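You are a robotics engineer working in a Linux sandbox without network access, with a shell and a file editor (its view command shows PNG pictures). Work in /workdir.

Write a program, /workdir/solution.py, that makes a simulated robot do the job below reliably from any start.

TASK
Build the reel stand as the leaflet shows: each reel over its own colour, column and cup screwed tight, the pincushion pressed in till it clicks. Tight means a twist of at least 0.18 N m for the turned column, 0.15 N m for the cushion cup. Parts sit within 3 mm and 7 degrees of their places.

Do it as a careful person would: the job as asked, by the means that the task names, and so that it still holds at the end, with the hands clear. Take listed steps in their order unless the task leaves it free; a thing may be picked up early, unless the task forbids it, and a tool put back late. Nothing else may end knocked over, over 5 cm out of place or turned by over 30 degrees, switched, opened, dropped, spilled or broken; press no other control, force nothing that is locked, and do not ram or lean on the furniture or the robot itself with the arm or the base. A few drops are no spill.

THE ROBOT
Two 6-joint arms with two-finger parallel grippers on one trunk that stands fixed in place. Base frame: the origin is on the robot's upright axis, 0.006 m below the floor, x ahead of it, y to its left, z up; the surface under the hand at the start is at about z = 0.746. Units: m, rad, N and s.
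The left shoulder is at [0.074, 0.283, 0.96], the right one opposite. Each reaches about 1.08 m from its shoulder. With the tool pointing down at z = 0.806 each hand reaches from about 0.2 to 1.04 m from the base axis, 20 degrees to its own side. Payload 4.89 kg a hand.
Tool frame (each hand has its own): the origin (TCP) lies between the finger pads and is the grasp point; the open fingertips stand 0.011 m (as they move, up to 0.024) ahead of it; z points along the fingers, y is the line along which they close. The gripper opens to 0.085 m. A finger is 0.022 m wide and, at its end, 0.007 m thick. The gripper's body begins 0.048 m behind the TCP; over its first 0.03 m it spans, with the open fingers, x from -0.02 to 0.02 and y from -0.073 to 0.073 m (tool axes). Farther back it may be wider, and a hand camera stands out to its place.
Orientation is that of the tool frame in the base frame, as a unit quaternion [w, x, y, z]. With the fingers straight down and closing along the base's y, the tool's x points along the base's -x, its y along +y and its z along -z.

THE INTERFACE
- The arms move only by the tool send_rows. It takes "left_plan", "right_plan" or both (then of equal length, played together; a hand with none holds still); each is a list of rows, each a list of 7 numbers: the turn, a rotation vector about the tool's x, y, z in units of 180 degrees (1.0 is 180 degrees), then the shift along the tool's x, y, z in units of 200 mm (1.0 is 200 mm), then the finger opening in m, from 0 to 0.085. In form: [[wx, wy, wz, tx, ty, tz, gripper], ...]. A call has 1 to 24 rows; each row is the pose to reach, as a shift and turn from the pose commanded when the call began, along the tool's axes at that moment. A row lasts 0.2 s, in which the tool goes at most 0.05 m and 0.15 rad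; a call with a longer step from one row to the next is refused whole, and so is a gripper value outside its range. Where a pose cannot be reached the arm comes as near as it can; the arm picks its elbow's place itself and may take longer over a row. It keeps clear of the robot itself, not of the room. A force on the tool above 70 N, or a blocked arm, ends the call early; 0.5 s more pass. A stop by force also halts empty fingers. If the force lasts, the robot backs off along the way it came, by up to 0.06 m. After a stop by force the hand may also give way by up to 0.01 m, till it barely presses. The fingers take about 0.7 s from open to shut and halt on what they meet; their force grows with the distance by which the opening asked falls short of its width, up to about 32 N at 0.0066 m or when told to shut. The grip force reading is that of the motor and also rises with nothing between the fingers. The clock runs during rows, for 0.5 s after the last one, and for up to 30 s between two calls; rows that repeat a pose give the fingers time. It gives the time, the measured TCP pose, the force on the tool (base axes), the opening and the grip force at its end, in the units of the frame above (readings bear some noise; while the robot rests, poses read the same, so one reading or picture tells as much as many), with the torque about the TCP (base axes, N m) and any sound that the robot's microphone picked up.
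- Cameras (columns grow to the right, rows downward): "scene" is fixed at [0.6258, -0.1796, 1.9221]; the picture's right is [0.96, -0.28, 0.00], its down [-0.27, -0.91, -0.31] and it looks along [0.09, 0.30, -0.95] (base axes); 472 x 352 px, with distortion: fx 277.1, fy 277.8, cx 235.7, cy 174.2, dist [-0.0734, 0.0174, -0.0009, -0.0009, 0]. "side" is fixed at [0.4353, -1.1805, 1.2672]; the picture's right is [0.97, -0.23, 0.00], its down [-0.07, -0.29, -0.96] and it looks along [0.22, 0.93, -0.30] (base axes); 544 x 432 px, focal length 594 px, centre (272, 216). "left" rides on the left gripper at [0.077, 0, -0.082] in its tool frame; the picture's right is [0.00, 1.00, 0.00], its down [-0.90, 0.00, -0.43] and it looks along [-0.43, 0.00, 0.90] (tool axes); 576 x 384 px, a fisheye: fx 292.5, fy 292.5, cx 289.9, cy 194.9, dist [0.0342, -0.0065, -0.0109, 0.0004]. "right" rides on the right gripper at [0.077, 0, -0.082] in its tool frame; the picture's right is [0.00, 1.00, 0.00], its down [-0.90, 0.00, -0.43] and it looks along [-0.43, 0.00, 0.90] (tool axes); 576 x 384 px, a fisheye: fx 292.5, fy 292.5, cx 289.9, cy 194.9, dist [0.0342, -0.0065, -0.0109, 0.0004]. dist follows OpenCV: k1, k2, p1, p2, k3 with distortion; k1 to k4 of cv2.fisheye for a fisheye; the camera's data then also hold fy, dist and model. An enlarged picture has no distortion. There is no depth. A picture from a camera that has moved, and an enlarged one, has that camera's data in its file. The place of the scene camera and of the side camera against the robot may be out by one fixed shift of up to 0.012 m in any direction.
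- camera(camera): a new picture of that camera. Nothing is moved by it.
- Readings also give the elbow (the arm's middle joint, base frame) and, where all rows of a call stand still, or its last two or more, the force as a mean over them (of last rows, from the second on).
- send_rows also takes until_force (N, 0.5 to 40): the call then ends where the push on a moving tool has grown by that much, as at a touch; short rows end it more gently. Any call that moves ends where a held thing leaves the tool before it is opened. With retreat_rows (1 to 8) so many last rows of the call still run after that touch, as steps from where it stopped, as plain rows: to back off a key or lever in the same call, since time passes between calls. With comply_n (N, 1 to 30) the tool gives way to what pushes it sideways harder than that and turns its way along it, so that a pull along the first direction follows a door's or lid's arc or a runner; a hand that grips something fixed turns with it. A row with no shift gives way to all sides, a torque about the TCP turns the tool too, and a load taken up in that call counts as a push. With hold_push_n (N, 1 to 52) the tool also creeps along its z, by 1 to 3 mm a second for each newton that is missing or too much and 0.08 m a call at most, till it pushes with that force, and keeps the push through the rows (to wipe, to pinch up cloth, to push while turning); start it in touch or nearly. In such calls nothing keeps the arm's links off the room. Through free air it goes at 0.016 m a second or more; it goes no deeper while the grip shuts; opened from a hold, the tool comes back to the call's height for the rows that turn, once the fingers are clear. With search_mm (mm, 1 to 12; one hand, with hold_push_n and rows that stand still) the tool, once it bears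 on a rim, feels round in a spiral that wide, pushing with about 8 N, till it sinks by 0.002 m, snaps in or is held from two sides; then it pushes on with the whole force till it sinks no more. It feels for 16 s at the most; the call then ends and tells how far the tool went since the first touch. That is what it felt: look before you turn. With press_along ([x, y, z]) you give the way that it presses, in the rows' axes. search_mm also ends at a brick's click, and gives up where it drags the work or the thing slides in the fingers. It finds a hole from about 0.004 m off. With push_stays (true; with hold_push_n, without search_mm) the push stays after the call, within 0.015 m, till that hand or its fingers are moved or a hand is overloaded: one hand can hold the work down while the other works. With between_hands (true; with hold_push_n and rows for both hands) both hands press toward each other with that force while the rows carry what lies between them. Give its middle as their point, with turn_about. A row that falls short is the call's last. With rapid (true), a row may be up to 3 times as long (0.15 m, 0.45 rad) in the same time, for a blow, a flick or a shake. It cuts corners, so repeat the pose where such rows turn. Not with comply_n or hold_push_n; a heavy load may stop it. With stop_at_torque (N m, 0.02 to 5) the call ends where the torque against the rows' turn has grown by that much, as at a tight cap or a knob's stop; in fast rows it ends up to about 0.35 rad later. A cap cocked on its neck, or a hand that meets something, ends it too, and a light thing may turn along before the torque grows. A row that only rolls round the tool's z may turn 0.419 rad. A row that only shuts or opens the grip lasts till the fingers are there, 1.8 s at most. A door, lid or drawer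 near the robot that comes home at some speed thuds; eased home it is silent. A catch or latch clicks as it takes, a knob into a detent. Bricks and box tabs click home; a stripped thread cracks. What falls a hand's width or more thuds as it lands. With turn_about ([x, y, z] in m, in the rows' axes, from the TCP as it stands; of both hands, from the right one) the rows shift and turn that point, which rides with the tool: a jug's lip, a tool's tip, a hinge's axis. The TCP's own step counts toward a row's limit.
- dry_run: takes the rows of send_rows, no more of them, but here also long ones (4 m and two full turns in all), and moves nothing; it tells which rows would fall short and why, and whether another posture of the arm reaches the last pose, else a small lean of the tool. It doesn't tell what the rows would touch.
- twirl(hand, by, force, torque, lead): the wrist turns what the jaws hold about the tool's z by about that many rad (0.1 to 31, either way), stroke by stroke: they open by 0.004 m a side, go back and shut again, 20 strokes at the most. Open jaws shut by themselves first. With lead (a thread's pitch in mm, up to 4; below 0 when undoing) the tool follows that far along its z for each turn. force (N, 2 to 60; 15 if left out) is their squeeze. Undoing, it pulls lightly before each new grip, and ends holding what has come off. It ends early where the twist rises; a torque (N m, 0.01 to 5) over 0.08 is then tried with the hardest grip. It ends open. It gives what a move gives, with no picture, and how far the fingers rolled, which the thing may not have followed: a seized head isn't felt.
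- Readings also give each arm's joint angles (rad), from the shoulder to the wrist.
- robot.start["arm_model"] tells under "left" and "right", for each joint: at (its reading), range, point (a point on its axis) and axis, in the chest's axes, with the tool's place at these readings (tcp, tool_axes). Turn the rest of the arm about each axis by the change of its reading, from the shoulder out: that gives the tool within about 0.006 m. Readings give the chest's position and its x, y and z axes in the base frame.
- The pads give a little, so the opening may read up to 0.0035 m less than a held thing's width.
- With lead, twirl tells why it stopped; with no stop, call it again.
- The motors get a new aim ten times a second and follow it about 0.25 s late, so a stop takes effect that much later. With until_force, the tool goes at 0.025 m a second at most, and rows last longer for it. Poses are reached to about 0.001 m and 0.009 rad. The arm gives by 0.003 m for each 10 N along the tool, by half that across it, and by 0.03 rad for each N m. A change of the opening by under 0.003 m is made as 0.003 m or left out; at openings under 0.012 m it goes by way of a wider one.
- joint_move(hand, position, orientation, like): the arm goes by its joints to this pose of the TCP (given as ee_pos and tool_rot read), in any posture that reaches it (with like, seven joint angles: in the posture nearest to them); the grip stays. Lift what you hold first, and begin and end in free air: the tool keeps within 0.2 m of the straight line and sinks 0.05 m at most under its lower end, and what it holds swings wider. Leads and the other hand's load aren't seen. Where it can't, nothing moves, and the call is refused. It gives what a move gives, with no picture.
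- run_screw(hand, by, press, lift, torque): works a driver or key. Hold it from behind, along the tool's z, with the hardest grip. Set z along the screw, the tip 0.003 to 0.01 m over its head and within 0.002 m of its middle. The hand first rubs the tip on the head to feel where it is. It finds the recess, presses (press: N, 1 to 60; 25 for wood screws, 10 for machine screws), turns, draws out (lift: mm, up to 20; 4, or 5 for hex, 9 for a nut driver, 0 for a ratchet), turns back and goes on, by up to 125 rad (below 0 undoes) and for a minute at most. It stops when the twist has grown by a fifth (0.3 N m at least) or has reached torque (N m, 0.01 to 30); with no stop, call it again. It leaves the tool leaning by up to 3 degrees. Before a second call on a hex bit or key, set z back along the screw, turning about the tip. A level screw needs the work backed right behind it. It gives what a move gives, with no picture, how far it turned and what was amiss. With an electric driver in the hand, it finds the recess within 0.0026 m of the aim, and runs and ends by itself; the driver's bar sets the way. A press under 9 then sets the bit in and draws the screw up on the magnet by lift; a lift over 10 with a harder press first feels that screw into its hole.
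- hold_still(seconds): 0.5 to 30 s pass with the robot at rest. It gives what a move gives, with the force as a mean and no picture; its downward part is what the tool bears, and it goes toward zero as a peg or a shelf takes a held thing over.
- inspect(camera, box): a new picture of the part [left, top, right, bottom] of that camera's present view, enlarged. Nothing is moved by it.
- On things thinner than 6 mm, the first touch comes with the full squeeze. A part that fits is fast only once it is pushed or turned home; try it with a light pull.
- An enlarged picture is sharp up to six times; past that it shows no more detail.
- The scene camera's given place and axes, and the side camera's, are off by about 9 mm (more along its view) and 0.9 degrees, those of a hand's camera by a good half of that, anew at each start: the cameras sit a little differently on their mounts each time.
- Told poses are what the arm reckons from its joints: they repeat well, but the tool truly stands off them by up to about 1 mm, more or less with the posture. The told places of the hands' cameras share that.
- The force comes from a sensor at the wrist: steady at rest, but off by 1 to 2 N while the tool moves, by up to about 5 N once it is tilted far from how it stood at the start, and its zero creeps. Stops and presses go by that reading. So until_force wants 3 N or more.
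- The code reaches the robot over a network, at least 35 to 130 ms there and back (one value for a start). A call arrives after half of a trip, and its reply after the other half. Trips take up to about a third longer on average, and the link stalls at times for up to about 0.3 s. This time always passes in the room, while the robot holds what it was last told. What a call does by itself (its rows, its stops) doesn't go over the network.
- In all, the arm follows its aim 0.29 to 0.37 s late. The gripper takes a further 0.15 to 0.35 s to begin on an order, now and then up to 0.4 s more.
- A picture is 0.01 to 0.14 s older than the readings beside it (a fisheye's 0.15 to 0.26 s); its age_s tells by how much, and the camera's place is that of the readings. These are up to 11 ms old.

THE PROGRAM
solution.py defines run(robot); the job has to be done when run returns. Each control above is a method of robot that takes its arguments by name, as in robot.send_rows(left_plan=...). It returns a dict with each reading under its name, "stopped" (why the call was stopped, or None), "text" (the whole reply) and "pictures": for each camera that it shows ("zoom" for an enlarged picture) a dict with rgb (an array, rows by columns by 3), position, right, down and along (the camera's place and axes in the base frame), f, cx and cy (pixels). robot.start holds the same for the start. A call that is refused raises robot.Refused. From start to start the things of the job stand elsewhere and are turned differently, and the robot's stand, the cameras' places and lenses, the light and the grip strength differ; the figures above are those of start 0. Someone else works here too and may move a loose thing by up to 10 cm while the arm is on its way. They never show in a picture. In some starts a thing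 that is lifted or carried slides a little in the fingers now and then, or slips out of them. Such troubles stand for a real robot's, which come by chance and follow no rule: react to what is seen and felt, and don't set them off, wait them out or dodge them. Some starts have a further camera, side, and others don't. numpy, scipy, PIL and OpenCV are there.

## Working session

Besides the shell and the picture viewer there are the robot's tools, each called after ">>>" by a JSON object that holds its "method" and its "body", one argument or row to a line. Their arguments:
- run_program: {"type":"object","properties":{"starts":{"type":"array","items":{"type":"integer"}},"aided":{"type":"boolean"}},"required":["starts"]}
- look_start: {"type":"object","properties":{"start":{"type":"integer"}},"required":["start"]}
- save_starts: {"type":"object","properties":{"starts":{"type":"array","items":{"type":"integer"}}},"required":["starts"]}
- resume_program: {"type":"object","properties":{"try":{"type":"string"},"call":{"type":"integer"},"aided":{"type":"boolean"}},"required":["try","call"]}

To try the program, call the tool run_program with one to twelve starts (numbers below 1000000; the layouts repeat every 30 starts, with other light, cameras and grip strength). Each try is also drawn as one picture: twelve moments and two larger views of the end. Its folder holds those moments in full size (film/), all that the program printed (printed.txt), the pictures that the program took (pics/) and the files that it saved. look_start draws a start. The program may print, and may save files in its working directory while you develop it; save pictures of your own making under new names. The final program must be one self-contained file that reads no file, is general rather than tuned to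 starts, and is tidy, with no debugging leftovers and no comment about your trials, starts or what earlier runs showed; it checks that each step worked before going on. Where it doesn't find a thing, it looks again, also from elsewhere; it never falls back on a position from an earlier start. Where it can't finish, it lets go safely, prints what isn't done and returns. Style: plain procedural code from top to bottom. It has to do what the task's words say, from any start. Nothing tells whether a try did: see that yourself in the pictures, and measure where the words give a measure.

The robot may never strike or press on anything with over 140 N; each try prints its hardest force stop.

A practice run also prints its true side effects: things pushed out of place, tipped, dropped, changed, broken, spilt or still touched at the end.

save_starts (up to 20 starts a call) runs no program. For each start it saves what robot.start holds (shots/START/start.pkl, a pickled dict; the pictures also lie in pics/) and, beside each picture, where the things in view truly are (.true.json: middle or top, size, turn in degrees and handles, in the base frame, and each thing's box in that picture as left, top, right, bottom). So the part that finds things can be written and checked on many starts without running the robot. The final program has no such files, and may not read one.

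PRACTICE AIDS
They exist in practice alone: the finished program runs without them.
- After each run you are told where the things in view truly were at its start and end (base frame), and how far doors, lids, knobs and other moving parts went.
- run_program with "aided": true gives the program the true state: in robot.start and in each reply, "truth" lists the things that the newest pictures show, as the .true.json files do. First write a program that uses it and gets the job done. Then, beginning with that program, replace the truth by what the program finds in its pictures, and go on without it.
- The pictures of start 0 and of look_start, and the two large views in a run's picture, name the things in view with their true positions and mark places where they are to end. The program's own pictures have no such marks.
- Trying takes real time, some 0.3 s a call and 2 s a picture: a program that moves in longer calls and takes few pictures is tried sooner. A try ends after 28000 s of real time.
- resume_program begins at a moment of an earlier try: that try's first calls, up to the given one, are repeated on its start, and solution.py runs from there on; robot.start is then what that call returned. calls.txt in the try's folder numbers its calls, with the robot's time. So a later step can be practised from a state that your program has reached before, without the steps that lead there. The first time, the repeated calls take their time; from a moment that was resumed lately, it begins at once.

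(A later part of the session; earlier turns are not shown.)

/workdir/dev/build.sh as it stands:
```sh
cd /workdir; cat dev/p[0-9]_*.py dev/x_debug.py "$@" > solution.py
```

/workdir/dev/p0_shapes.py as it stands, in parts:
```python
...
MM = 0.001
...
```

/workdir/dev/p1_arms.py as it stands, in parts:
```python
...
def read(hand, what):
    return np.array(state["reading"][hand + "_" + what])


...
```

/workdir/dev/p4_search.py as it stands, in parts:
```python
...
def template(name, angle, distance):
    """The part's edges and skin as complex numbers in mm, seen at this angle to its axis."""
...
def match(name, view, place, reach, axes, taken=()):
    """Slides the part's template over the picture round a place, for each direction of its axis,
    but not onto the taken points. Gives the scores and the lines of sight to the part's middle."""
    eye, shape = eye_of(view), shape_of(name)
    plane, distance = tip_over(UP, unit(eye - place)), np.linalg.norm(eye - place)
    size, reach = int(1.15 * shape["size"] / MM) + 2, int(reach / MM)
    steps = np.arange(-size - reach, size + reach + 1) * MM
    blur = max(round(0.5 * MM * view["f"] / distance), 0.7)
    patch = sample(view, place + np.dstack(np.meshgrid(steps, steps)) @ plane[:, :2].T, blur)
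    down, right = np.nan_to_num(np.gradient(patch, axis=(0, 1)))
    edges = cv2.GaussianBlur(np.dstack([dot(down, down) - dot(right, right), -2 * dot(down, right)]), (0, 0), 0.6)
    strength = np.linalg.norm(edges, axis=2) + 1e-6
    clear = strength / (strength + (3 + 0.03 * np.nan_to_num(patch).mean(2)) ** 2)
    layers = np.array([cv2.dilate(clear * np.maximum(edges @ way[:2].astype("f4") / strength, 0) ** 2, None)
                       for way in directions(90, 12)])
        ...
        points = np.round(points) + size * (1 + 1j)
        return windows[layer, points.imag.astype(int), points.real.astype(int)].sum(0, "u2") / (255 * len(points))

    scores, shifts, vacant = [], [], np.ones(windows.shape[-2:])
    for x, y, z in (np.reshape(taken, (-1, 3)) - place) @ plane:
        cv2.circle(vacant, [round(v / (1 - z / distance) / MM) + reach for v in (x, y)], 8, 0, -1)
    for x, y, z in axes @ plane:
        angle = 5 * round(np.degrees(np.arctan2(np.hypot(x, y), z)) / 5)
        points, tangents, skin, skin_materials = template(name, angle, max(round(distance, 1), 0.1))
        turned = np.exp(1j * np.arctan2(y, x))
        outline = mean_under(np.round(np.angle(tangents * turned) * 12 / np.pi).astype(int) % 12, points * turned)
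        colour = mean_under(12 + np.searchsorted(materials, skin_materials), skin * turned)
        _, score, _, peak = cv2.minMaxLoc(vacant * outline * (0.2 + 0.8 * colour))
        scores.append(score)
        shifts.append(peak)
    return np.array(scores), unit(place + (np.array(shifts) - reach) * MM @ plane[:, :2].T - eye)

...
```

>>> {"method": "run_program", "body": {
  "starts": [120,8,122,149],
  "aided": true
}}

```text
start 120: the program ran to its end; ended at 167 s after 60 calls; force stops 0; side effects: reels foot is still touched; picture: runs/017_start120/film.png
truly, at the start (base frame, m): iron foot middle [0.868, 0.067, 0.794], turned 41.0 degrees; brass washer middle [0.706, 0.289, 0.763], turned 89.0 degrees; reel tier middle [0.821, 0.394, 0.773], turned -82.0 degrees; button dish middle [0.601, 0.433, 0.755], turned 66.0 degrees; reel pin middle [0.891, -0.065, 0.787], turned -82.0 degrees; cotton reel middle [0.836, -0.2, 0.776], turned 166.0 degrees; reel pin middle [0.941, -0.058, 0.787], turned -82.0 degrees; cotton reel middle [0.763, -0.287, 0.776], turned 144.0 degrees; reel pin middle [0.898, -0.115, 0.787], turned -82.0 degrees; cotton reel middle [0.943, -0.297, 0.776], turned -80.0 degrees; reel pin middle [0.948, -0.108, 0.787], turned -82.0 degrees; cotton reel middle [0.766, -0.094, 0.776], turned 138.0 degrees; turned column middle [0.915, 0.188, 0.772], turned -91.0 degrees; cushion cup middle [0.692, 0.456, 0.777], turned 24.0 degrees; velvet pincushion middle [0.637, 0.185, 0.769], turned -36.0 degrees; grey work board middle [0.825, 0.082, 0.76], turned -82.0 degrees
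truly, at the end (base frame, m): iron foot middle [0.868, 0.066, 0.814], turned 41.0 degrees; brass washer middle [0.706, 0.289, 0.763], turned 89.0 degrees; reel tier middle [0.821, 0.394, 0.773], turned -82.0 degrees; button dish middle [0.601, 0.433, 0.755], turned 66.0 degrees; reel pin middle [0.891, -0.065, 0.787], turned -82.0 degrees; cotton reel middle [0.836, -0.2, 0.776], turned 166.0 degrees; reel pin middle [0.941, -0.058, 0.787], turned -82.0 degrees; cotton reel middle [0.763, -0.287, 0.776], turned 144.0 degrees; reel pin middle [0.898, -0.115, 0.787], turned -82.0 degrees; cotton reel middle [0.943, -0.297, 0.776], turned -80.0 degrees; reel pin middle [0.948, -0.108, 0.787], turned -82.0 degrees; cotton reel middle [0.766, -0.094, 0.776], turned 138.0 degrees; turned column middle [0.918, 0.188, 0.772], turned -6.0 degrees; cushion cup middle [0.692, 0.456, 0.777], turned 24.0 degrees; velvet pincushion middle [0.637, 0.185, 0.769], turned -36.0 degrees; grey work board middle [0.825, 0.082, 0.76], turned -82.0 degrees
wivels[match(name, views[0], centre, 0.014, swivels[:, :, 2])[0].argmax()]
                     ~~~~~^^^^^^^^^^^^^^^^^^^^^^^^^^^^^^^^^^^^^^^^^^^^^^^^^
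  File "solution.py", line 844, in match
    outline = mean_under(np.round(np.angle(tangents * turned) * 12 / np.pi).astype(int) % 12, points * turned)
  File "solution.py", line 835, in mean_under
    return windows[layer, points.imag.astype(int), points.real.astype(int)].sum(0, "u2") / (255 * len(points))
           ~~~~~~~^^^^^^^^^^^^^^^^^^^^^^^^^^^^^^^^^^^^^^^^^^^^^^^^^^^^^^^^^
IndexError: index 159 is out of bounds for axis 1 with size 155

start 8: the program ran to its end; ended at 158 s after 57 calls; force stops 0; side effects: reels foot is still touched; picture: runs/017_start8/film.png
truly, at the start (base frame, m): iron foot middle [0.395, -0.003, 0.79], turned -100.0 degrees; brass washer middle [0.37, 0.217, 0.749], turned 48.0 degrees; reel tier middle [0.603, 0.389, 0.769], turned -126.0 degrees; button dish middle [0.408, 0.305, 0.761], turned -164.0 degrees; reel pin middle [0.547, -0.158, 0.783], turned -93.0 degrees; cotton reel middle [0.454, -0.41, 0.772], turned -55.0 degrees; reel pin middle [0.597, -0.161, 0.783], turned -93.0 degrees; cotton reel middle [0.372, -0.229, 0.772], turned -72.0 degrees; reel pin middle [0.544, -0.208, 0.783], turned -93.0 degrees; cotton reel middle [0.394, -0.297, 0.772], turned 78.0 degrees; reel pin middle [0.594, -0.21, 0.783], turned -93.0 degrees; cotton reel middle [0.554, -0.311, 0.772], turned 24.0 degrees; turned column middle [0.482, 0.161, 0.768], turned 154.0 degrees; cushion cup middle [0.424, 0.447, 0.763], turned 13.0 degrees; velvet pincushion middle [0.522, -0.442, 0.762], turned -88.0 degrees; yellow long-sleeved top middle [0.762, -0.191, 0.774], its own corners (two of the hem, then the upper outer ends) [[0.723, -0.269, 0.746], [0.688, -0.126, 0.748], [0.761, -0.095, 0.755], [0.782,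 -0.189, 0.748]], the middle of its top edge [0.803, -0.166, 0.769], 17% lying open
truly, at the end (base frame, m): iron foot middle [0.395, -0.003, 0.81], turned -100.0 degrees; brass washer middle [0.37, 0.217, 0.749], turned 48.0 degrees; reel tier middle [0.603, 0.389, 0.769], turned -126.0 degrees; button dish middle [0.408, 0.305, 0.761], turned -164.0 degrees; reel pin middle [0.547, -0.158, 0.783], turned -93.0 degrees; cotton reel middle [0.454, -0.41, 0.772], turned -55.0 degrees; reel pin middle [0.597, -0.161, 0.783], turned -93.0 degrees; cotton reel middle [0.372, -0.229, 0.772], turned -72.0 degrees; reel pin middle [0.544, -0.208, 0.783], turned -93.0 degrees; cotton reel middle [0.394, -0.297, 0.772], turned 78.0 degrees; reel pin middle [0.594, -0.21, 0.783], turned -93.0 degrees; cotton reel middle [0.554, -0.311, 0.772], turned 24.0 degrees; turned column middle [0.481, 0.158, 0.768], turned -121.0 degrees; cushion cup middle [0.424, 0.447, 0.763], turned 13.0 degrees; velvet pincushion middle [0.522, -0.442, 0.762], turned -88.0 degrees; grey work board middle [0.51, -0.001, 0.756], turned -93.0 degrees
wivels[match(name, views[0], centre, 0.014, swivels[:, :, 2])[0].argmax()]
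                     ~~~~~^^^^^^^^^^^^^^^^^^^^^^^^^^^^^^^^^^^^^^^^^^^^^^^^^
  File "solution.py", line 844, in match
    outline = mean_under(np.round(np.angle(tangents * turned) * 12 / np.pi).astype(int) % 12, points * turned)
  File "solution.py", line 835, in mean_under
    return windows[layer, points.imag.astype(int), points.real.astype(int)].sum(0, "u2") / (255 * len(points))
           ~~~~~~~^^^^^^^^^^^^^^^^^^^^^^^^^^^^^^^^^^^^^^^^^^^^^^^^^^^^^^^^^
IndexError: index 155 is out of bounds for axis 1 with size 155

start 122: the program ran to its end; ended at 158 s after 58 calls; force stops 0; side effects: reels foot is still touched; picture: runs/017_start122/film.png
truly, at the start (base frame, m): iron foot middle [0.616, 0.08, 0.792], turned -133.0 degrees; brass washer middle [0.755, 0.224, 0.76], turned -115.0 degrees; reel tier middle [0.704, 0.511, 0.767], turned 103.0 degrees; button dish middle [0.604, 0.365, 0.762], turned -131.0 degrees; reel pin middle [0.805, -0.088, 0.785], turned -87.0 degrees; cotton reel middle [0.763, -0.217, 0.773], turned -97.0 degrees; reel pin middle [0.855, -0.085, 0.785], turned -87.0 degrees; cotton reel middle [0.932, -0.136, 0.763], turned 83.0 degrees; reel pin middle [0.808, -0.138, 0.785], turned -87.0 degrees; cotton reel middle [0.728, -0.164, 0.773], turned -32.0 degrees; reel pin middle [0.858, -0.135, 0.785], turned -87.0 degrees; cotton reel middle [0.846, -0.044, 0.773], turned 94.0 degrees; turned column middle [0.586, 0.27, 0.764], turned -124.0 degrees; cushion cup middle [0.559, 0.48, 0.764], turned 173.0 degrees; velvet pincushion middle [0.711, -0.428, 0.764], turned 149.0 degrees; grey work board middle [0.751, 0.064, 0.757], turned -87.0 degrees
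truly, at the end (base frame, m): iron foot middle [0.616, 0.08, 0.811], turned -133.0 degrees; brass washer middle [0.755, 0.224, 0.76], turned -115.0 degrees; reel tier middle [0.704, 0.511, 0.767], turned 103.0 degrees; button dish middle [0.604, 0.365, 0.762], turned -131.0 degrees; reel pin middle [0.805, -0.088, 0.785], turned -87.0 degrees; cotton reel middle [0.763, -0.217, 0.773], turned -97.0 degrees; reel pin middle [0.855, -0.085, 0.785], turned -87.0 degrees; cotton reel middle [0.932, -0.136, 0.763], turned 83.0 degrees; reel pin middle [0.808, -0.138, 0.785], turned -87.0 degrees; cotton reel middle [0.728, -0.164, 0.773], turned -32.0 degrees; reel pin middle [0.858, -0.135, 0.785], turned -87.0 degrees; cotton reel middle [0.846, -0.044, 0.773], turned 94.0 degrees; turned column middle [0.586, 0.27, 0.764], turned -125.0 degrees; cushion cup middle [0.559, 0.48, 0.764], turned 173.0 degrees; velvet pincushion middle [0.711, -0.428, 0.764], turned 149.0 degrees; grey work board middle [0.751, 0.064, 0.757], turned -87.0 degrees
wivels[match(name, views[0], centre, 0.014, swivels[:, :, 2])[0].argmax()]
                     ~~~~~^^^^^^^^^^^^^^^^^^^^^^^^^^^^^^^^^^^^^^^^^^^^^^^^^
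  File "solution.py", line 844, in match
    outline = mean_under(np.round(np.angle(tangents * turned) * 12 / np.pi).astype(int) % 12, points * turned)
  File "solution.py", line 835, in mean_under
    return windows[layer, points.imag.astype(int), points.real.astype(int)].sum(0, "u2") / (255 * len(points))
           ~~~~~~~^^^^^^^^^^^^^^^^^^^^^^^^^^^^^^^^^^^^^^^^^^^^^^^^^^^^^^^^^
IndexError: index 156 is out of bounds for axis 1 with size 155

start 149: the program ran to its end; ended at 154 s after 57 calls; force stops 0; side effects: reels foot is still touched; picture: runs/017_start149/film.png
truly, at the start (base frame, m): iron foot middle [0.493, 0.116, 0.783], turned 67.0 degrees; brass washer middle [0.731, 0.246, 0.753], turned 103.0 degrees; reel tier middle [0.796, 0.405, 0.763], turned 76.0 degrees; button dish middle [0.611, 0.381, 0.755], turned 49.0 degrees; reel pin middle [0.637, -0.088, 0.778], turned -105.0 degrees; cotton reel middle [0.552, -0.229, 0.766], turned -154.0 degrees; reel pin middle [0.685, -0.101, 0.778], turned -105.0 degrees; cotton reel middle [0.403, -0.319, 0.76], turned 91.0 degrees; reel pin middle [0.624, -0.137, 0.778], turned -105.0 degrees; cotton reel middle [0.58, -0.382, 0.754], turned -14.0 degrees; reel pin middle [0.673, -0.149, 0.778], turned -105.0 degrees; cotton reel middle [0.734, -0.209, 0.754], turned 72.0 degrees; turned column middle [0.822, 0.198, 0.757], turned 5.0 degrees; cushion cup middle [0.687, 0.516, 0.757], turned 136.0 degrees; velvet pincushion middle [0.508, -0.312, 0.767], turned -19.0 degrees; folded blue top middle [0.758, -0.435, 0.778], turned -103.0 degrees
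truly, at the end (base frame, m): iron foot middle [0.493, 0.117, 0.803], turned 67.0 degrees; brass washer middle [0.731, 0.246, 0.753], turned 103.0 degrees; reel tier middle [0.796, 0.405, 0.763], turned 76.0 degrees; button dish middle [0.611, 0.381, 0.755], turned 49.0 degrees; reel pin middle [0.637, -0.088, 0.778], turned -105.0 degrees; cotton reel middle [0.552, -0.229, 0.766], turned -154.0 degrees; reel pin middle [0.685, -0.101, 0.778], turned -105.0 degrees; cotton reel middle [0.403, -0.319, 0.76], turned 91.0 degrees; reel pin middle [0.624, -0.137, 0.778], turned -105.0 degrees; cotton reel middle [0.58, -0.382, 0.754], turned -14.0 degrees; reel pin middle [0.673, -0.149, 0.778], turned -105.0 degrees; cotton reel middle [0.734, -0.209, 0.754], turned 72.0 degrees; turned column middle [0.822, 0.198, 0.757], turned 5.0 degrees; cushion cup middle [0.687, 0.516, 0.757], turned 136.0 degrees; velvet pincushion middle [0.508, -0.312, 0.767], turned -19.0 degrees; grey work board middle [0.632, 0.073, 0.75], turned -105.0 degrees
wivels[match(name, views[0], centre, 0.014, swivels[:, :, 2])[0].argmax()]
                     ~~~~~^^^^^^^^^^^^^^^^^^^^^^^^^^^^^^^^^^^^^^^^^^^^^^^^^
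  File "solution.py", line 844, in match
    outline = mean_under(np.round(np.angle(tangents * turned) * 12 / np.pi).astype(int) % 12, points * turned)
  File "solution.py", line 835, in mean_under
    return windows[layer, points.imag.astype(int), points.real.astype(int)].sum(0, "u2") / (255 * len(points))
           ~~~~~~~^^^^^^^^^^^^^^^^^^^^^^^^^^^^^^^^^^^^^^^^^^^^^^^^^^^^^^^^^
IndexError: index 155 is out of bounds for axis 1 with size 155
```

```bash
cd /workdir && for s in 120 8 122 149; do echo == $s; cat runs/017_start$s/log.txt; done
```

```text
== 120
[36 84] calibrate right True [63.9 70.9 70.4 54.4 52.4] at [868.  66. 794.] err [-0.3 -0.9  0.4] tilt 0.0/0
[48 111] calibrate left True [64.1 72.  63.4 52.4 60.6] at [868.  66. 794.] err [-0.4 -0.6  0.4] tilt 0.1/0
[48 111] stock missing [] new tier[ 4 31]T0 colu[11  9]T92 dish[-17  38]T1 cup[-8 39]T1 pinc[-17  13]T68 wash[-9 22]T3 blue[ -8 -17]T1 gree[  7 -39]T1 yell[-11 -36]T3 red [ -3 -28]T1
[48 111] BUILD foot
[52 147] examine foot left 0.59 at [867.  66. 794.] err [-0.8 -0.7  0.3] tilt 0.1/0
[52 147] move foot left pitch 0 lean 0 pad [  0. -15.] to [752.5  56.8 758.8] T0 entry 0
[56 161]       send_ 7 p [867.   66.7 822.1] F [0.3 0.5 0.6] o 0.0197  
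[56 161]   reach True ['0.66'] [-0.2  0.4  0.1]
== 8
[34 80] calibrate right True [56.8 57.4 64.5 64.1 45.8] at [395.  -4. 790.] err [ 0.3 -0.6  0.1] tilt 0.1/0
[45 104] calibrate left True [66.1 61.8 49.1 52.9 66.4] at [396.  -3. 791.] err [ 0.7 -0.3  0.6] tilt 0.3/0
[45 104] stock missing [] new tier[ 7 39]T0 colu[-4 16]T91 dish[-12  30]T0 cup[-11  44]T1 pinc[  4 -44]T2 wash[-15  21]T3 blue[  6 -31]T1 gree[-10 -30]T1 yell[-13 -24]T1 red [ -3 -41]T0
[45 104] BUILD foot
[49 139] examine foot left 0.60 at [396.  -3. 791.] err [0.6 0.  0.6] tilt 0.3/0
[49 139] move foot left pitch 0 lean 0 pad [ -0. -15.] to [435.9 -11.6 754.8] T0 entry 0
[53 152]       send_ 7 p [395.9  -3.2 818.1] F [ 0.  -0.1  0.5] o 0.0199  
[53 152]   reach True ['0.68'] [ 0.4 -0.3 -0.2]
== 122
[34 77] calibrate right True [56.  59.2 64.4 69.3 47. ] at [617.  81. 792.] err [0.6 0.6 0.3] tilt 0.2/0
[46 103] calibrate left True [65.1 57.5 51.7 65.5 57.7] at [616.  79. 792.] err [ 0.1 -1.  -0. ] tilt 0.2/0
[46 103] stock missing [] new tier[-2 45]T6 colu[-15  22]T103 dish[-13  31]T1 cup[-17  43]T1 pinc[ -7 -49]T180 wash[ 1 16]T3 blue[  9 -11]T1 gree[ -4 -23]T1 yell[ 17 -21]T84 red [  0 -28]T1
[46 103] BUILD foot
[50 138] examine foot left 0.61 at [616.  79. 792.] err [ 0.  -0.9  0.4] tilt 0.3/0
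[50 138] move foot left pitch 0 lean 0 pad [  0. -15.] to [675.2  88.5 756.3] T0 entry 0
[54 152]       send_ 7 p [615.4  78.8 820. ] F [0.3 0.4 1.3] o 0.0195  
[54 152]   reach True ['0.66'] [-0.5 -0.4 -0. ]
== 149
[34 78] calibrate right True [49.5 55.1 45.2 43.6 70. ] at [493. 117. 783.] err [-0.3  0.7 -0.1] tilt 9.5/10
[45 100] calibrate left True [58.4 55.1 66.6 51.2 46.3] at [493. 117. 783.] err [0.4 0.6 0.4] tilt 9.6/10
[45 100] stock missing [] new tier[ 8 36]T0 colu[15 17]T99 dish[-10  29]T0 cup[-6 44]T0 pinc[ -2 -40]T2 wash[ 5 19]T3 blue[ 17 -25]T90 gree[  6 -45]T90 yell[-12 -44]T23 red [  0 -31]T0
[45 100] BUILD foot
[49 134] examine foot left 0.52 at [493. 117. 783.] err [0.5 0.5 0.4] tilt 9.3/10
[49 134] move foot left pitch 0 lean 9 pad [  0. -15.] to [560.1  91.7 749.1] T0 entry 0
[53 148]       send_ 7 p [489.2 117.3 810.4] F [-0.5 -0.7  0.2] o 0.0196  
[53 148]   reach True ['0.68'] [ 0.1 -0.4 -0.3]
```

```bash
cd /workdir && python3 - <<'E'
p='dev/p4_search.py'; s=open(p).read()
s=s.replace('''    size, reach = int(1.15 * shape["size"] / MM) + 2, int(reach / MM)
''','''    rough_distance = 1 / np.clip(round(1 / distance), 1, int(0.7 / shape["size"]))
    size = int(rough_distance * np.tan(np.arcsin(shape["size"] / rough_distance)) / MM) + 2
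    reach = int(reach / MM)
''')
s=s.replace("template(name, angle, max(round(distance, 1), 0.1))","template(name, angle, rough_distance)")
open(p,'w').write(s)
E
bash dev/build.sh; python3 -c "import solution"
```

```text
(no output)
```

>>> {"method": "run_program", "body": {
  "starts": [120,8],
  "aided": true
}}

```text
start 120: the program ran to its end; ended at 1715 s after 752 calls; force stops 0; side effects: none; picture: runs/018_start120/film.png
truly, at the start (base frame, m): iron foot middle [0.868, 0.067, 0.794], turned 41.0 degrees; brass washer middle [0.706, 0.289, 0.763], turned 89.0 degrees; reel tier middle [0.821, 0.394, 0.773], turned -82.0 degrees; button dish middle [0.601, 0.433, 0.755], turned 66.0 degrees; reel pin middle [0.891, -0.065, 0.787], turned -82.0 degrees; cotton reel middle [0.836, -0.2, 0.776], turned 166.0 degrees; reel pin middle [0.941, -0.058, 0.787], turned -82.0 degrees; cotton reel middle [0.763, -0.287, 0.776], turned 144.0 degrees; reel pin middle [0.898, -0.115, 0.787], turned -82.0 degrees; cotton reel middle [0.943, -0.297, 0.776], turned -80.0 degrees; reel pin middle [0.948, -0.108, 0.787], turned -82.0 degrees; cotton reel middle [0.766, -0.094, 0.776], turned 138.0 degrees; turned column middle [0.915, 0.188, 0.772], turned -91.0 degrees; cushion cup middle [0.692, 0.456, 0.777], turned 24.0 degrees; velvet pincushion middle [0.637, 0.185, 0.769], turned -36.0 degrees; grey work board middle [0.825, 0.082, 0.76], turned -82.0 degrees
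truly, at the end (base frame, m): iron foot middle [0.754, 0.057, 0.794], turned 41.0 degrees; brass washer middle [0.754, 0.057, 0.785], turned 73.0 degrees; reel tier middle [0.754, 0.057, 0.804], turned -105.0 degrees; button dish middle [0.753, 0.057, 0.89], turned 33.0 degrees; reel pin middle [0.799, 0.083, 0.819], turned -158.0 degrees; cotton reel middle [0.729, 0.102, 0.822], turned -117.0 degrees; reel pin middle [0.71, 0.031, 0.819], turned -32.0 degrees; cotton reel middle [0.71, 0.031, 0.822], turned 177.0 degrees; reel pin middle [0.728, 0.102, 0.819], turned -2.0 degrees; cotton reel middle [0.78, 0.013, 0.822], turned -125.0 degrees; reel pin middle [0.78, 0.012, 0.819], turned -40.0 degrees; cotton reel middle [0.798, 0.082, 0.822], turned 152.0 degrees; turned column middle [0.754, 0.057, 0.858], turned 118.0 degrees; cushion cup middle [0.754, 0.057, 0.907], turned -34.0 degrees; velvet pincushion middle [0.754, 0.057, 0.933], turned -41.0 degrees
The reel stand is built.
movefail yellow reel@303; notonstand green reel@311; lowerfail yellow reel@329; lowerfail yellow reel@338; movefail yellow reel@347; notonstand yellow reel@377; unseen yellow reel@381; seek yellow reel True@389; lowerfail yellow reel@407; lowerfail yellow reel@416; movefail yellow reel@425; notonstand red reel@477; unseen red reel@481; seek red reel True@489; lowerfail red reel@507; lowerfail red reel@516; movefail red reel@525; notonstand red reel@555; slid red reel 3 8@566; lowerfail red reel@573; lowerfail red reel@582; movefail red reel@591; notonstand red reel@621; unseen red reel@625; se

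start 8: the program ran to its end; ended at 1443 s after 617 calls; force stops 0; side effects: none; picture: runs/018_start8/film.png
truly, at the start (base frame, m): iron foot middle [0.395, -0.003, 0.79], turned -100.0 degrees; brass washer middle [0.37, 0.217, 0.749], turned 48.0 degrees; reel tier middle [0.603, 0.389, 0.769], turned -126.0 degrees; button dish middle [0.408, 0.305, 0.761], turned -164.0 degrees; reel pin middle [0.547, -0.158, 0.783], turned -93.0 degrees; cotton reel middle [0.454, -0.41, 0.772], turned -55.0 degrees; reel pin middle [0.597, -0.161, 0.783], turned -93.0 degrees; cotton reel middle [0.372, -0.229, 0.772], turned -72.0 degrees; reel pin middle [0.544, -0.208, 0.783], turned -93.0 degrees; cotton reel middle [0.394, -0.297, 0.772], turned 78.0 degrees; reel pin middle [0.594, -0.21, 0.783], turned -93.0 degrees; cotton reel middle [0.554, -0.311, 0.772], turned 24.0 degrees; turned column middle [0.482, 0.161, 0.768], turned 154.0 degrees; cushion cup middle [0.424, 0.447, 0.763], turned 13.0 degrees; velvet pincushion middle [0.522, -0.442, 0.762], turned -88.0 degrees; yellow long-sleeved top middle [0.762, -0.191, 0.774], its own corners (two of the hem, then the upper outer ends) [[0.723, -0.269, 0.746], [0.688, -0.126, 0.748], [0.761, -0.095, 0.755], [0.782, -0.189, 0.748]], the middle of its top edge [0.803, -0.166, 0.769], 17% lying open
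truly, at the end (base frame, m): iron foot middle [0.436, -0.011, 0.79], turned -100.0 degrees; brass washer middle [0.437, -0.012, 0.781], turned 18.0 degrees; reel tier middle [0.436, -0.012, 0.8], turned -165.0 degrees; button dish middle [0.436, -0.011, 0.886], turned 161.0 degrees; reel pin middle [0.438, 0.089, 0.76], turned -141.0 degrees; cotton reel middle [0.465, 0.032, 0.816], turned -25.0 degrees; reel pin middle [0.41, -0.056, 0.815], turned -52.0 degrees; cotton reel middle [0.391, 0.014, 0.818], turned -102.0 degrees; reel pin middle [0.391, 0.014, 0.815], turned -109.0 degrees; cotton reel middle [0.41, -0.056, 0.818], turned 108.0 degrees; reel pin middle [0.481, -0.038, 0.815], turned -108.0 degrees; cotton reel middle [0.481, -0.037, 0.818], turned 24.0 degrees; turned column middle [0.436, -0.011, 0.854], turned -83.0 degrees; cushion cup middle [0.436, -0.011, 0.902], turned -62.0 degrees; velvet pincushion middle [0.436, -0.011, 0.929], turned -29.0 degrees
Not done: first pin, second pin, third pin, fourth pin, blue reel, green reel, yellow reel, red reel
movefail column@122; notonstand green reel@313; unseen green reel@317; seek green reel True@325; notonstand red reel@392; unseen red reel@396; seek red reel True@404; notonstand red reel@427; notonstand red reel@450; notonstand red reel@472; unseen red reel@476; seek red reel True@484
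```

```bash
cd /workdir && sed -n 8,175p runs/018_start120/log.txt | grep -v "send_ 7.* o 0.0[0-9]*  $" | cut -c1-250
```

```text
[53 145]   reach True ['0.67'] [-0.5  0.6  0.2]
[57 151]   hold True 0.51 0.51 0.51 o 0.0075 moved [-0.3  0.2  0.6] 0.4 at [868.  66. 813.] err [-0.3 -0.5 -0. ] tilt 0.4/0
[60 154]   hold True 0.50 0.50 0.50 o 0.0075 moved [ 0.3 -0.  -0.1] 0.4 at [752.  57. 809.] err [-0.6  0.1 -0.6] tilt 0.4/1
[62 158]       send_ 7 p [752.2  57.1 822.4] F [ 0.6  0.2 -7.2] o 0.0075 STOP touch
[62 158]   lower True [ 0.5  0.1 -0.4]
[64 162] BUILD washer
[68 168] examine washer left 0.77 at [706. 289. 763.] err [ 0.1 -0.1 -0.3] tilt 0.4/0
[68 168] move washer left pitch 0 lean 0 pad [-0. -3.] to [752.8  56.8 780.4] T0 entry 0.049
[72 178]   reach True ['0.87'] [-0.1  0.4 -0.2]
[76 184]   hold True 0.83 0.83 0.83 o 0.034 moved [0.4 0.4 0.3] 0.2 at [706. 289. 782.] err [-0.3  0.4 -0.9] tilt 0.2/0
[79 188]   hold True 0.77 0.77 0.76 o 0.034 moved [ 0.1 -0.1 -0.2] 0.1 at [752.  57. 850.] err [ 0.1  0.3 -0.9] tilt 0.1/0
[81 195]       send_ 7 p [753.4  56.4 804.1] F [0.5 0.3 0.8] o 0.034 STOP touch
[81 195]   lower True [ 0.3 -0.5 -0.5]
[87 204] stand left 60 55 washer off [ 0.4 -0.7 -0.3] at [754.  57. 785.] err [ 0.7 -0.5  0. ] tilt 0.5/0 moved [0.3 0.1 0.4]
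[87 204] BUILD tier
[91 211] examine tier left 0.46 at [821. 394. 772.] err [ 0.3  0.1 -0.5] tilt 0.0/0
[91 211] move tier left pitch 0 lean 0 pad [-0. -5.] to [753.3  57.2 789.8] T0 entry 0.04
[95 220]   reach True ['0.70'] [-0.   0.1 -0.1]
[99 226]   hold True 0.67 0.67 0.67 o 0.0296 moved [ 0.1 -0.   0.5] 0.1 at [821. 394. 792.] err [-0.2  0.  -0.3] tilt 0.1/0
[102 230]   hold True 0.68 0.68 0.68 o 0.0296 moved [-0.1 -0.1 -0.1] 0.1 at [754.  57. 859.] err [-0.1  0.2 -0.4] tilt 0.1/0
[104 237]       send_ 7 p [753.6  57.2 828.8] F [0.2 0.  1.1] o 0.0296 STOP touch
[104 237]   lower True [ 0.4 -0.3 -0.8]
[110 246] stand left 00 00 51 tier off [ 0.3 -0.2 -0.8] at [754.  57. 804.] err [-0.2 -0.2 -0.1] tilt 0.1/0 moved [ 0.1 -0.1  0.9]
[110 246] BUILD column
[114 253] examine column left 0.59 at [918. 188. 772.] err [-0.   0.1 -0.3] tilt 91.1/91
[114 253] move column left pitch 60 lean 34 pad [-5. -3.] to [753.8  56.8 817.9] T0 entry 0.012
[119 267]   reach True ['0.64'] [-0.2  0.6  0.6]
[123 273]   hold True 0.67 0.67 0.67 o 0.0269 moved [0.  0.1 0.7] 0.2 at [918. 188. 790.] err [ 0.1  0.5 -0.6] tilt 91.2/91
[126 279]   hold True 0.58 0.58 0.58 o 0.0269 moved [-0.4 -0.2  0.2] 0.7 at [754.  56. 885.] err [ 0.9 -0.6 -0.1] tilt 0.8/0
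[128 283]       send_ 7 p [735.   65.4 864.6] F [-1.3 -0.9  1.9] o 0.0269 STOP touch
[128 283]   lower True [ 0.7 -0.1  3.4]
[134 294] stand left 00 00 47 48 column off [-0.4 -0.1  2.9] at [753.  57. 861.] err [ 0.5  0.1 -0.2] tilt 0.2/0 moved [0.1 0.3 0.1]
[137 302]   reach True ['0.67'] [-0.2  0.  -0.3]
[138 368]       twirl 31 1.1 0.07 p [753.   56.8 870.5] F [-0.4  0.6 -0.2] o 0.0394  fingers rolled: 18.326 | strokes: 7
[144 377] stand left 00 00 51 46 column off [-0.5  0.   0.1] at [753.  57. 858.] err [0.2 0.1 0.2] tilt 0.3/0 moved [-0.5 -0.2  0.1]
[147 386]   reach True ['0.67'] [0.5 0.2 0.2]
[148 400]       twirl 31 1.1 0.07 p [753.9  56.8 874.2] F [ 0.3  0.3 -0.1] o 0.0394 STOP fingers rolled: 0.314 | strokes: 2 | stopped: the twist at the wrist rose to the torque asked for
[149 412]       twirl 0.5 1.1 0.25 p [753.8  56.7 874.4] F [0.1 0.1 0.5] o 0.0405 STOP fingers rolled: 0.122 | strokes: 2 | stopped: the twist at the wrist rose to the torque asked for
[155 423] stand left 00 00 47 47 column off [-0.4  0.1 -0.4] at [753.  57. 858.] err [ 0.2  0.3 -0.4] tilt 0.1/0 moved [ 0.3  0.3 -0. ]
[155 423] BUILD first pin
[159 430] examine first pin left 0.63 at [891. -65. 788.] err [ 0.1 -0.4  0.5] tilt 0.1/0
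[159 430] move first pin left pitch 20 lean 20 pad [-0. -9.] to [798.5  83.  793.2] T0 entry 0.01
[163 441]   reach True ['0.63'] [0.5 0.3 0. ]
[167 446]   hold True 0.63 0.62 0.62 o 0.0061 moved [-0.4  0.3  1. ] 0.5 at [892. -65. 806.] err [ 1.  -0.4 -0.5] tilt 0.6/0
[170 451]   hold True 0.63 0.63 0.33 o 0.0061 moved [-0.3  0.2 -0.1] 0.6 at [798.  82. 846.] err [-0.4 -0.8 -0.8] tilt 0.6/1
[172 455]       send_ 7 p [798.6  88.9 845.8] F [ 0.6 -0.2  2.5] o 0.0061 STOP touch
[172 455]   lower True [ 0.1 -0.3 -1.1]
[178 464] stand left 00 00 54 57 39 first pin off [-0.   0.1 -0.4] at [799.  83. 819.] err [-0.2 -0.3  0.2] tilt 0.3/0 moved [ 0.3 -0.5 -0.2]
[178 464] BUILD second pin
[183 475] examine second pin left 0.61 at [ 898. -115.  788.] err [ 0.1 -0.1  0.8] tilt 0.1/0
[183 475] move second pin left pitch 30 lean 30 pad [ 0. -9.] to [728.4 101.5 792.7] T0 entry 0.01
[186 484]   reach True ['0.63'] [-0.1  0.1  0.7]
[190 489]   hold True 0.67 0.67 0.67 o 0.0054 moved [-0.4 -0.2  0.4] 1.3 at [ 898. -115.  807.] err [ 0.1 -0.5 -0.1] tilt 1.4/0
[193 495]   hold True 0.59 0.59 0.58 o 0.0054 moved [-0.2 -0.1  1.1] 0.4 at [728. 101. 844.] err [ 1.3 -0.3 -0.3] tilt 0.1/2
[195 499]       send_ 7 p [719.1 102.9 845.4] F [-0.9  0.7  2.2] o 0.0054 STOP touch
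[195 499]   lower True [-0.1 -0.2 -1. ]
[201 508] stand left 00 00 45 57 41 46 second pin off [-0.1 -0.2 -0.4] at [728. 102. 819.] err [-0.2 -0.3  0.1] tilt 0.3/0 moved [-0.2  0.6 -0.1]
[201 508] BUILD third pin
[205 515] examine third pin left 0.60 at [941. -58. 787.] err [ 0.  -0.3  0.2] tilt 0.1/0
[205 515] move third pin left pitch 30 lean 30 pad [-0. -9.] to [709.1  31.3 792.5] T0 entry 0.01
[208 523]   reach True ['0.59'] [-0.4  0.4  0.4]
[212 528]   hold True 0.61 0.61 0.61 o 0.0061 moved [-0.   0.3  0.5] 1.4 at [942. -58. 807.] err [ 0.7 -0.4 -0.2] tilt 1.5/0
[215 533]   hold True 0.63 0.63 0.16 o 0.0061 moved [-0.1  0.   0.2] 0.3 at [709.  31. 844.] err [ 0.4 -0.8 -0.5] tilt 0.2/1
[217 537]       send_ 7 p [701.2  34.7 844.6] F [-0.8  0.1  2.5] o 0.0061 STOP touch
[217 537]   lower True [-0.  -0.2 -0.9]
[223 547] stand left 00 00 44 55 46 59 48 third pin off [-0.3  0.2 -0.1] at [709.  31. 820.] err [-0.4  0.1  0.6] tilt 0.2/0 moved [-0.2 -0.4  0.1]
[223 547] BUILD fourth pin
[228 560] stand right 00 00 52 57 46 42 54 third pin off [-0.1 -0.   0.1] at [709.  31. 820.] err [ 0.2 -0.1  0.5] tilt 0.3/0 moved [ 0.5 -0.  -0.3]
[232 566] examine fourth pin right 0.64 at [ 948. -108.  788.] err [-0.1 -0.2  0.5] tilt 0.1/0
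[232 566] move fourth pin right pitch 20 lean 20 pad [-0. -9.] to [780.2  12.1 792.6] T0 entry 0.01
[236 577]   reach True ['0.67'] [-0.4 -0.7  0.2]
[240 583]   hold True 0.68 0.68 0.13 o 0.0061 moved [ 0.2 -0.6 -0.4] 2.0 at [ 948. -109.  808.] err [-0.2 -0.6  0.6] tilt 2.0/0
[243 587]   hold True 0.68 0.68 0.59 o 0.0061 moved [ 0.   0.  -0.2] 0.3 at [780.  12. 844.] err [ 0.2 -0.7  0.7] tilt 0.5/2
[245 591]       send_ 7 p [776.9   6.9 854.7] F [-0.6 -1.9  0.6] o 0.0061 STOP touch
[246 593]       send_ 9 5 p [776.4   7.3 845.5] F [-0.2 -1.7  0.8] o 0.0061 STOP the right tool went since the first touch: [-0.0007, 0.0005, -0.0095] | it sank and bears again, or is held from two sides
[246 593]   lower True [-0.3 -0.1  0.1]
[252 604] stand right 00 00 52 56 38 55 63 50 fourth pin off [-0.1  0.1 -0.1] at [780.  12. 819.] err [-0.  -0.9  0.4] tilt 0.2/0 moved [-0.2 -0.2 -0.1]
[252 604] BUILD blue reel
[256 611] examine blue reel right 0.73 at [766. -95. 775.] err [ 0.3 -0.7 -0.8] tilt 0.1/0
[256 611] move blue reel right pitch 10 lean 10 pad [-0. -7.] to [798.6  82.8 804.2] T0 entry 0.042
[260 621]   reach True ['0.81'] [-0.  -0.1  0.1]
[264 626]   hold True 0.75 0.75 0.75 o 0.0296 moved [-0.5  0.   0.7] 0.1 at [767. -95. 794.] err [ 1.  -0.7 -1.8] tilt 0.1/0
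[267 631]   hold True 0.79 0.79 0.79 o 0.0296 moved [ 0.1 -0.   0.4] 0.1 at [798.  83. 879.] err [ 0.3  0.2 -1.5] tilt 0.1/0
[269 638]       send_ 7 p [796.2  80.7 839.4] F [ 0.4 -0.6  1.3] o 0.0296 STOP touch
[269 638]   lower True [ 0.4 -0.2 -1.4]
[275 648] stand right 00 00 53 61 14 49 00 64 61 blue reel off [-0.  -0.8 -0.4] at [799.  82. 821.] err [ 0.7 -0.7 -1.4] tilt 0.0/0 moved [ 0.1  0.4 -0.2]
[275 648] BUILD green reel
[279 656] examine green reel right 0.78 at [ 943. -298.  775.] err [ 0.3 -0.9 -0.7] tilt 0.1/0
[279 656] move green reel right pitch 0 lean 0 pad [ 0. -7.] to [780.1  12.6 804. ] T0 entry 0.042
[282 666]   reach True ['0.81'] [-0.1 -0.2  0.1]
[286 671]   hold True 0.78 0.78 0.78 o 0.0296 moved [-0.6 -0.5  1.3] 0.2 at [ 944. -298.  794.] err [ 0.6 -0.4 -1.9] tilt 0.1/0
[289 676]   hold True 0.77 0.77 0.77 o 0.0296 moved [ 0.3  0.1 -0. ] 0.1 at [780.  12. 878.] err [ 0.8 -0.6 -1. ] tilt 0.4/0
[291 682]       send_ 7 p [780.2  12.9 839.8] F [ 0.9 -1.1  0.5] o 0.0296 STOP touch
[291 682]   lower True [ 0.3 -0.2 -1.2]
[297 692] stand right 00 00 55 59 13 48 61 15 62 62 green reel off [ 0.4  0.4 -0.1] at [780.  13. 821.] err [ 0.4 -0.4 -1.2] tilt 0.1/0 moved [-0.1 -0.5 -0.1]
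[297 692] BUILD yellow reel
[301 700] examine yellow reel right 0.47 at [ 763. -288.  776.] err [-0.  -0.8 -0.5] tilt 0.3/0
[301 700] move yellow reel right pitch 0 lean 0 pad [-0. -7.] to [709.2  30.6 804.2] T0 entry 0.042
[303 705]   reach False ['0.02'] [ 0.4 -0.1 50.1]
[303 705] NOTE movefail yellow reel
[307 710] stock missing [] new yell[ -5 -37]T1
[311 722] stand right 00 00 42 65 01 11 23 01 21 24 green reel off [ 0.3  0.5 -0.1] at [785.  16. 821.] err [ 5.   2.8 -1.2] tilt 0.0/0 moved [-0.1  0.   0. ]
[311 722] NOTE notonstand green reel
[315 730] examine yellow reel right 0.55 at [ 831. -294.  775.] err [-0.  -0.5 -1. ] tilt 0.1/0
[315 730] move yellow reel right pitch 0 lean 0 pad [-0. -7.] to [712.3  25.8 804.2] T0 entry 0.042
[318 739]   reach True ['0.76'] [ 0.  -0.2 -0.5]
[322 745]   hold True 0.66 0.66 0.66 o 0.0296 moved [-0.  -0.4  0.6] 0.1 at [ 831. -295.  795.] err [ 0.   0.  -1.5] tilt 0.1/0
[325 750]   hold True 0.71 0.71 0.71 o 0.0296 moved [-0.1 -0.1  0.1] 0.0 at [711.  26. 879.] err [ 0.8 -0.4 -1.5] tilt 0.1/0
[327 753]       send_ 7 p [712.3  26.5 881.3] F [ 0.8 -1.3  0.7] o 0.0296 STOP touch
[328 770]       send_ 9 5 p [718.   25.2 881.6] F [-0.2 -1.1  8.4] o 0.0296  the right tool went since the first touch: [0.0052, -0.0015, 0.0004]
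[329 772]   lower False [ 5.4 -1.8 52.4]
[329 772] NOTE lowerfail yellow reel
[331 773]   hold True 0.69 0.69 0.69 o 0.0296 moved [ 0.1  0.  -0.2] 0.1 at [718.  24. 874.] err [ 0.6  0.1 -1.3] tilt 0.1/0
[334 776]   hold True 0.68 0.68 0.68 o 0.0296 moved [-0.2  0.2  0.3] 0.1 at [713.  26. 878.] err [ 0.7  0.1 -1. ] tilt 0.0/0
[336 780]       send_ 7 p [711.9  25.8 881.1] F [ 0.3 -1.2  1.2] o 0.0296 STOP touch
[337 797]       send_ 9 5 p [717.2  24.2 881.5] F [ 0.  -0.3  6.2] o 0.0296  the right tool went since the first touch: [0.0051, -0.002, 0.0004]
[338 798]   lower False [ 4.6 -1.8 52.3]
[338 798] NOTE lowerfail yellow reel
[340 800]   hold True 0.69 0.69 0.69 o 0.0296 moved [ 0.1 -0.2 -0.2] 0.0 at [717.  24. 874.] err [ 0.9 -0.2 -1.2] tilt 0.0/0
[343 803]   hold True 0.66 0.66 0.66 o 0.0296 moved [ 0.  0. -0.] 0.1 at [ 761. -109.  791.] err [ 0.3  0.2 -1.8] tilt 0.1/0
[345 807]       send_ 7 p [ 761.1 -108.1  793.1] F [ 0.4 -0.8  0.5] o 0.0296 STOP touch
[345 807]   lower True [ 0.6  0.5 -1.6]
[347 811] NOTE movefail yellow reel
[351 816] stock missing [] new 
[355 823] stand right 00 00 60 62 06 40 60 15 58 66 green reel off [0.7 0.9 0.2] at [780.  13. 822.] err [ 0.1 -0.  -0.4] tilt 0.2/0 moved [0.1 0.3 0.5]
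[359 829] examine yellow reel right 0.46 at [ 760. -108.  776.] err [-0.3 -0.3 -0.2] tilt 0.3/0
[359 829] move yellow reel right pitch 0 lean 0 pad [-0. -7.] to [709.   30.8 804.8] T0 entry 0.042
[362 837]   reach True ['0.65'] [ 0.5 -0.4 -0.1]
[366 843]   hold True 0.67 0.67 0.67 o 0.0296 moved [-0.5 -0.5  1.7] 0.2 at [ 760. -109.  794.] err [ 0.3 -0.6 -1. ] tilt 0.2/0
[369 846]   hold True 0.71 0.71 0.71 o 0.0296 moved [ 0.1 -0.2 -0.2] 0.1 at [709.  31. 880.] err [ 0.4 -0.  -1.1] tilt 0.1/0
[371 853]       send_ 7 p [709.4  30.4 840.3] F [ 0.2 -0.9  0.8] o 0.0296 STOP touch
[371 853]   lower True [ 0.4 -0.3 -1.7]
[377 862] stand right 00 00 43 62 00 12 04 02 10 44 16 yellow reel off [ 0.5 -0.3 -1.7] at [712.  26. 820.] err [ 3.2 -4.8 -2.3] tilt 0.1/0 moved [-0.1  0.1 -0.4]
[377 862] NOTE notonstand yellow reel
[381 869] examine yellow reel right 0.28 at [712.  26. 820.] err [ 3.2 -4.8 -2.3] tilt 0.1/0
[381 869] NOTE unseen yellow reel
[385 875] stock missing [] new yell[-12  -4]T9
[389 888] examine yellow reel right 0.57 at [709.  30. 821.] err [ 0.2 -0.9 -0.7] tilt 0.4/0
[389 888] NOTE seek yellow reel True
[393 895] examine yellow reel right 0.59 at [709.  30. 821.] err [-0.  -1.2 -0.9] tilt 0.2/0
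[393 895] move yellow reel right pitch 0 lean 0 pad [-0. -7.] to [711.8  26.5 804.3] T0 entry 0.042
[396 905]   reach True ['0.73'] [ 0.4 -0.3 -0. ]
[400 910]   hold True 0.73 0.73 0.73 o 0.0299 moved [-0.6 -0.5  0.5] 0.6 at [710.  30. 840.] err [ 0.5 -0.4 -1. ] tilt 0.5/1
[403 913]   hold True 0.70 0.70 0.70 o 0.0299 moved [-0.1  0.   0.5] 0.2 at [711.  27. 878.] err [ 0.5 -0.5 -1. ] tilt 0.2/0
[405 917]       send_ 7 p [711.3  27.  881.7] F [ 0.1 -1.3  1.3] o 0.0299 STOP touch
[406 934]       send_ 9 5 p [713.2  31.5 882.1] F [-0.7 -1.1  8.4] o 0.0299  the right tool went since the first touch: [0.0016, 0.0044, 0.0003]
[407 936]   lower False [ 2.1  4.6 52. ]
[407 936] NOTE lowerfail yellow reel
[409 937]   hold True 0.68 0.68 0.68 o 0.0299 moved [ 0.1  0.2 -0.1] 0.1 at [714.  31. 873.] err [ 0.6  0.4 -1.6] tilt 0.2/0
[412 940]   hold True 0.69 0.69 0.69 o 0.0299 moved [ 0.1  0.1 -0. ] 0.1 at [712.  27. 878.] err [ 0.2 -0.4 -1.8] tilt 0.3/0
[414 943]       send_ 7 p [711.5  26.4 881.5] F [ 0.6 -0.6  1.6] o 0.0299 STOP touch
[415 961]       send_ 9 5 p [712.9  31.5 881.7] F [-0.4 -1.2  8.5] o 0.0299  the right tool went since the first touch: [0.0015, 0.005, 0.0003]
[416 962]   lower False [ 0.5  4.4 52.7]
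[416 962] NOTE lowerfail yellow reel
```

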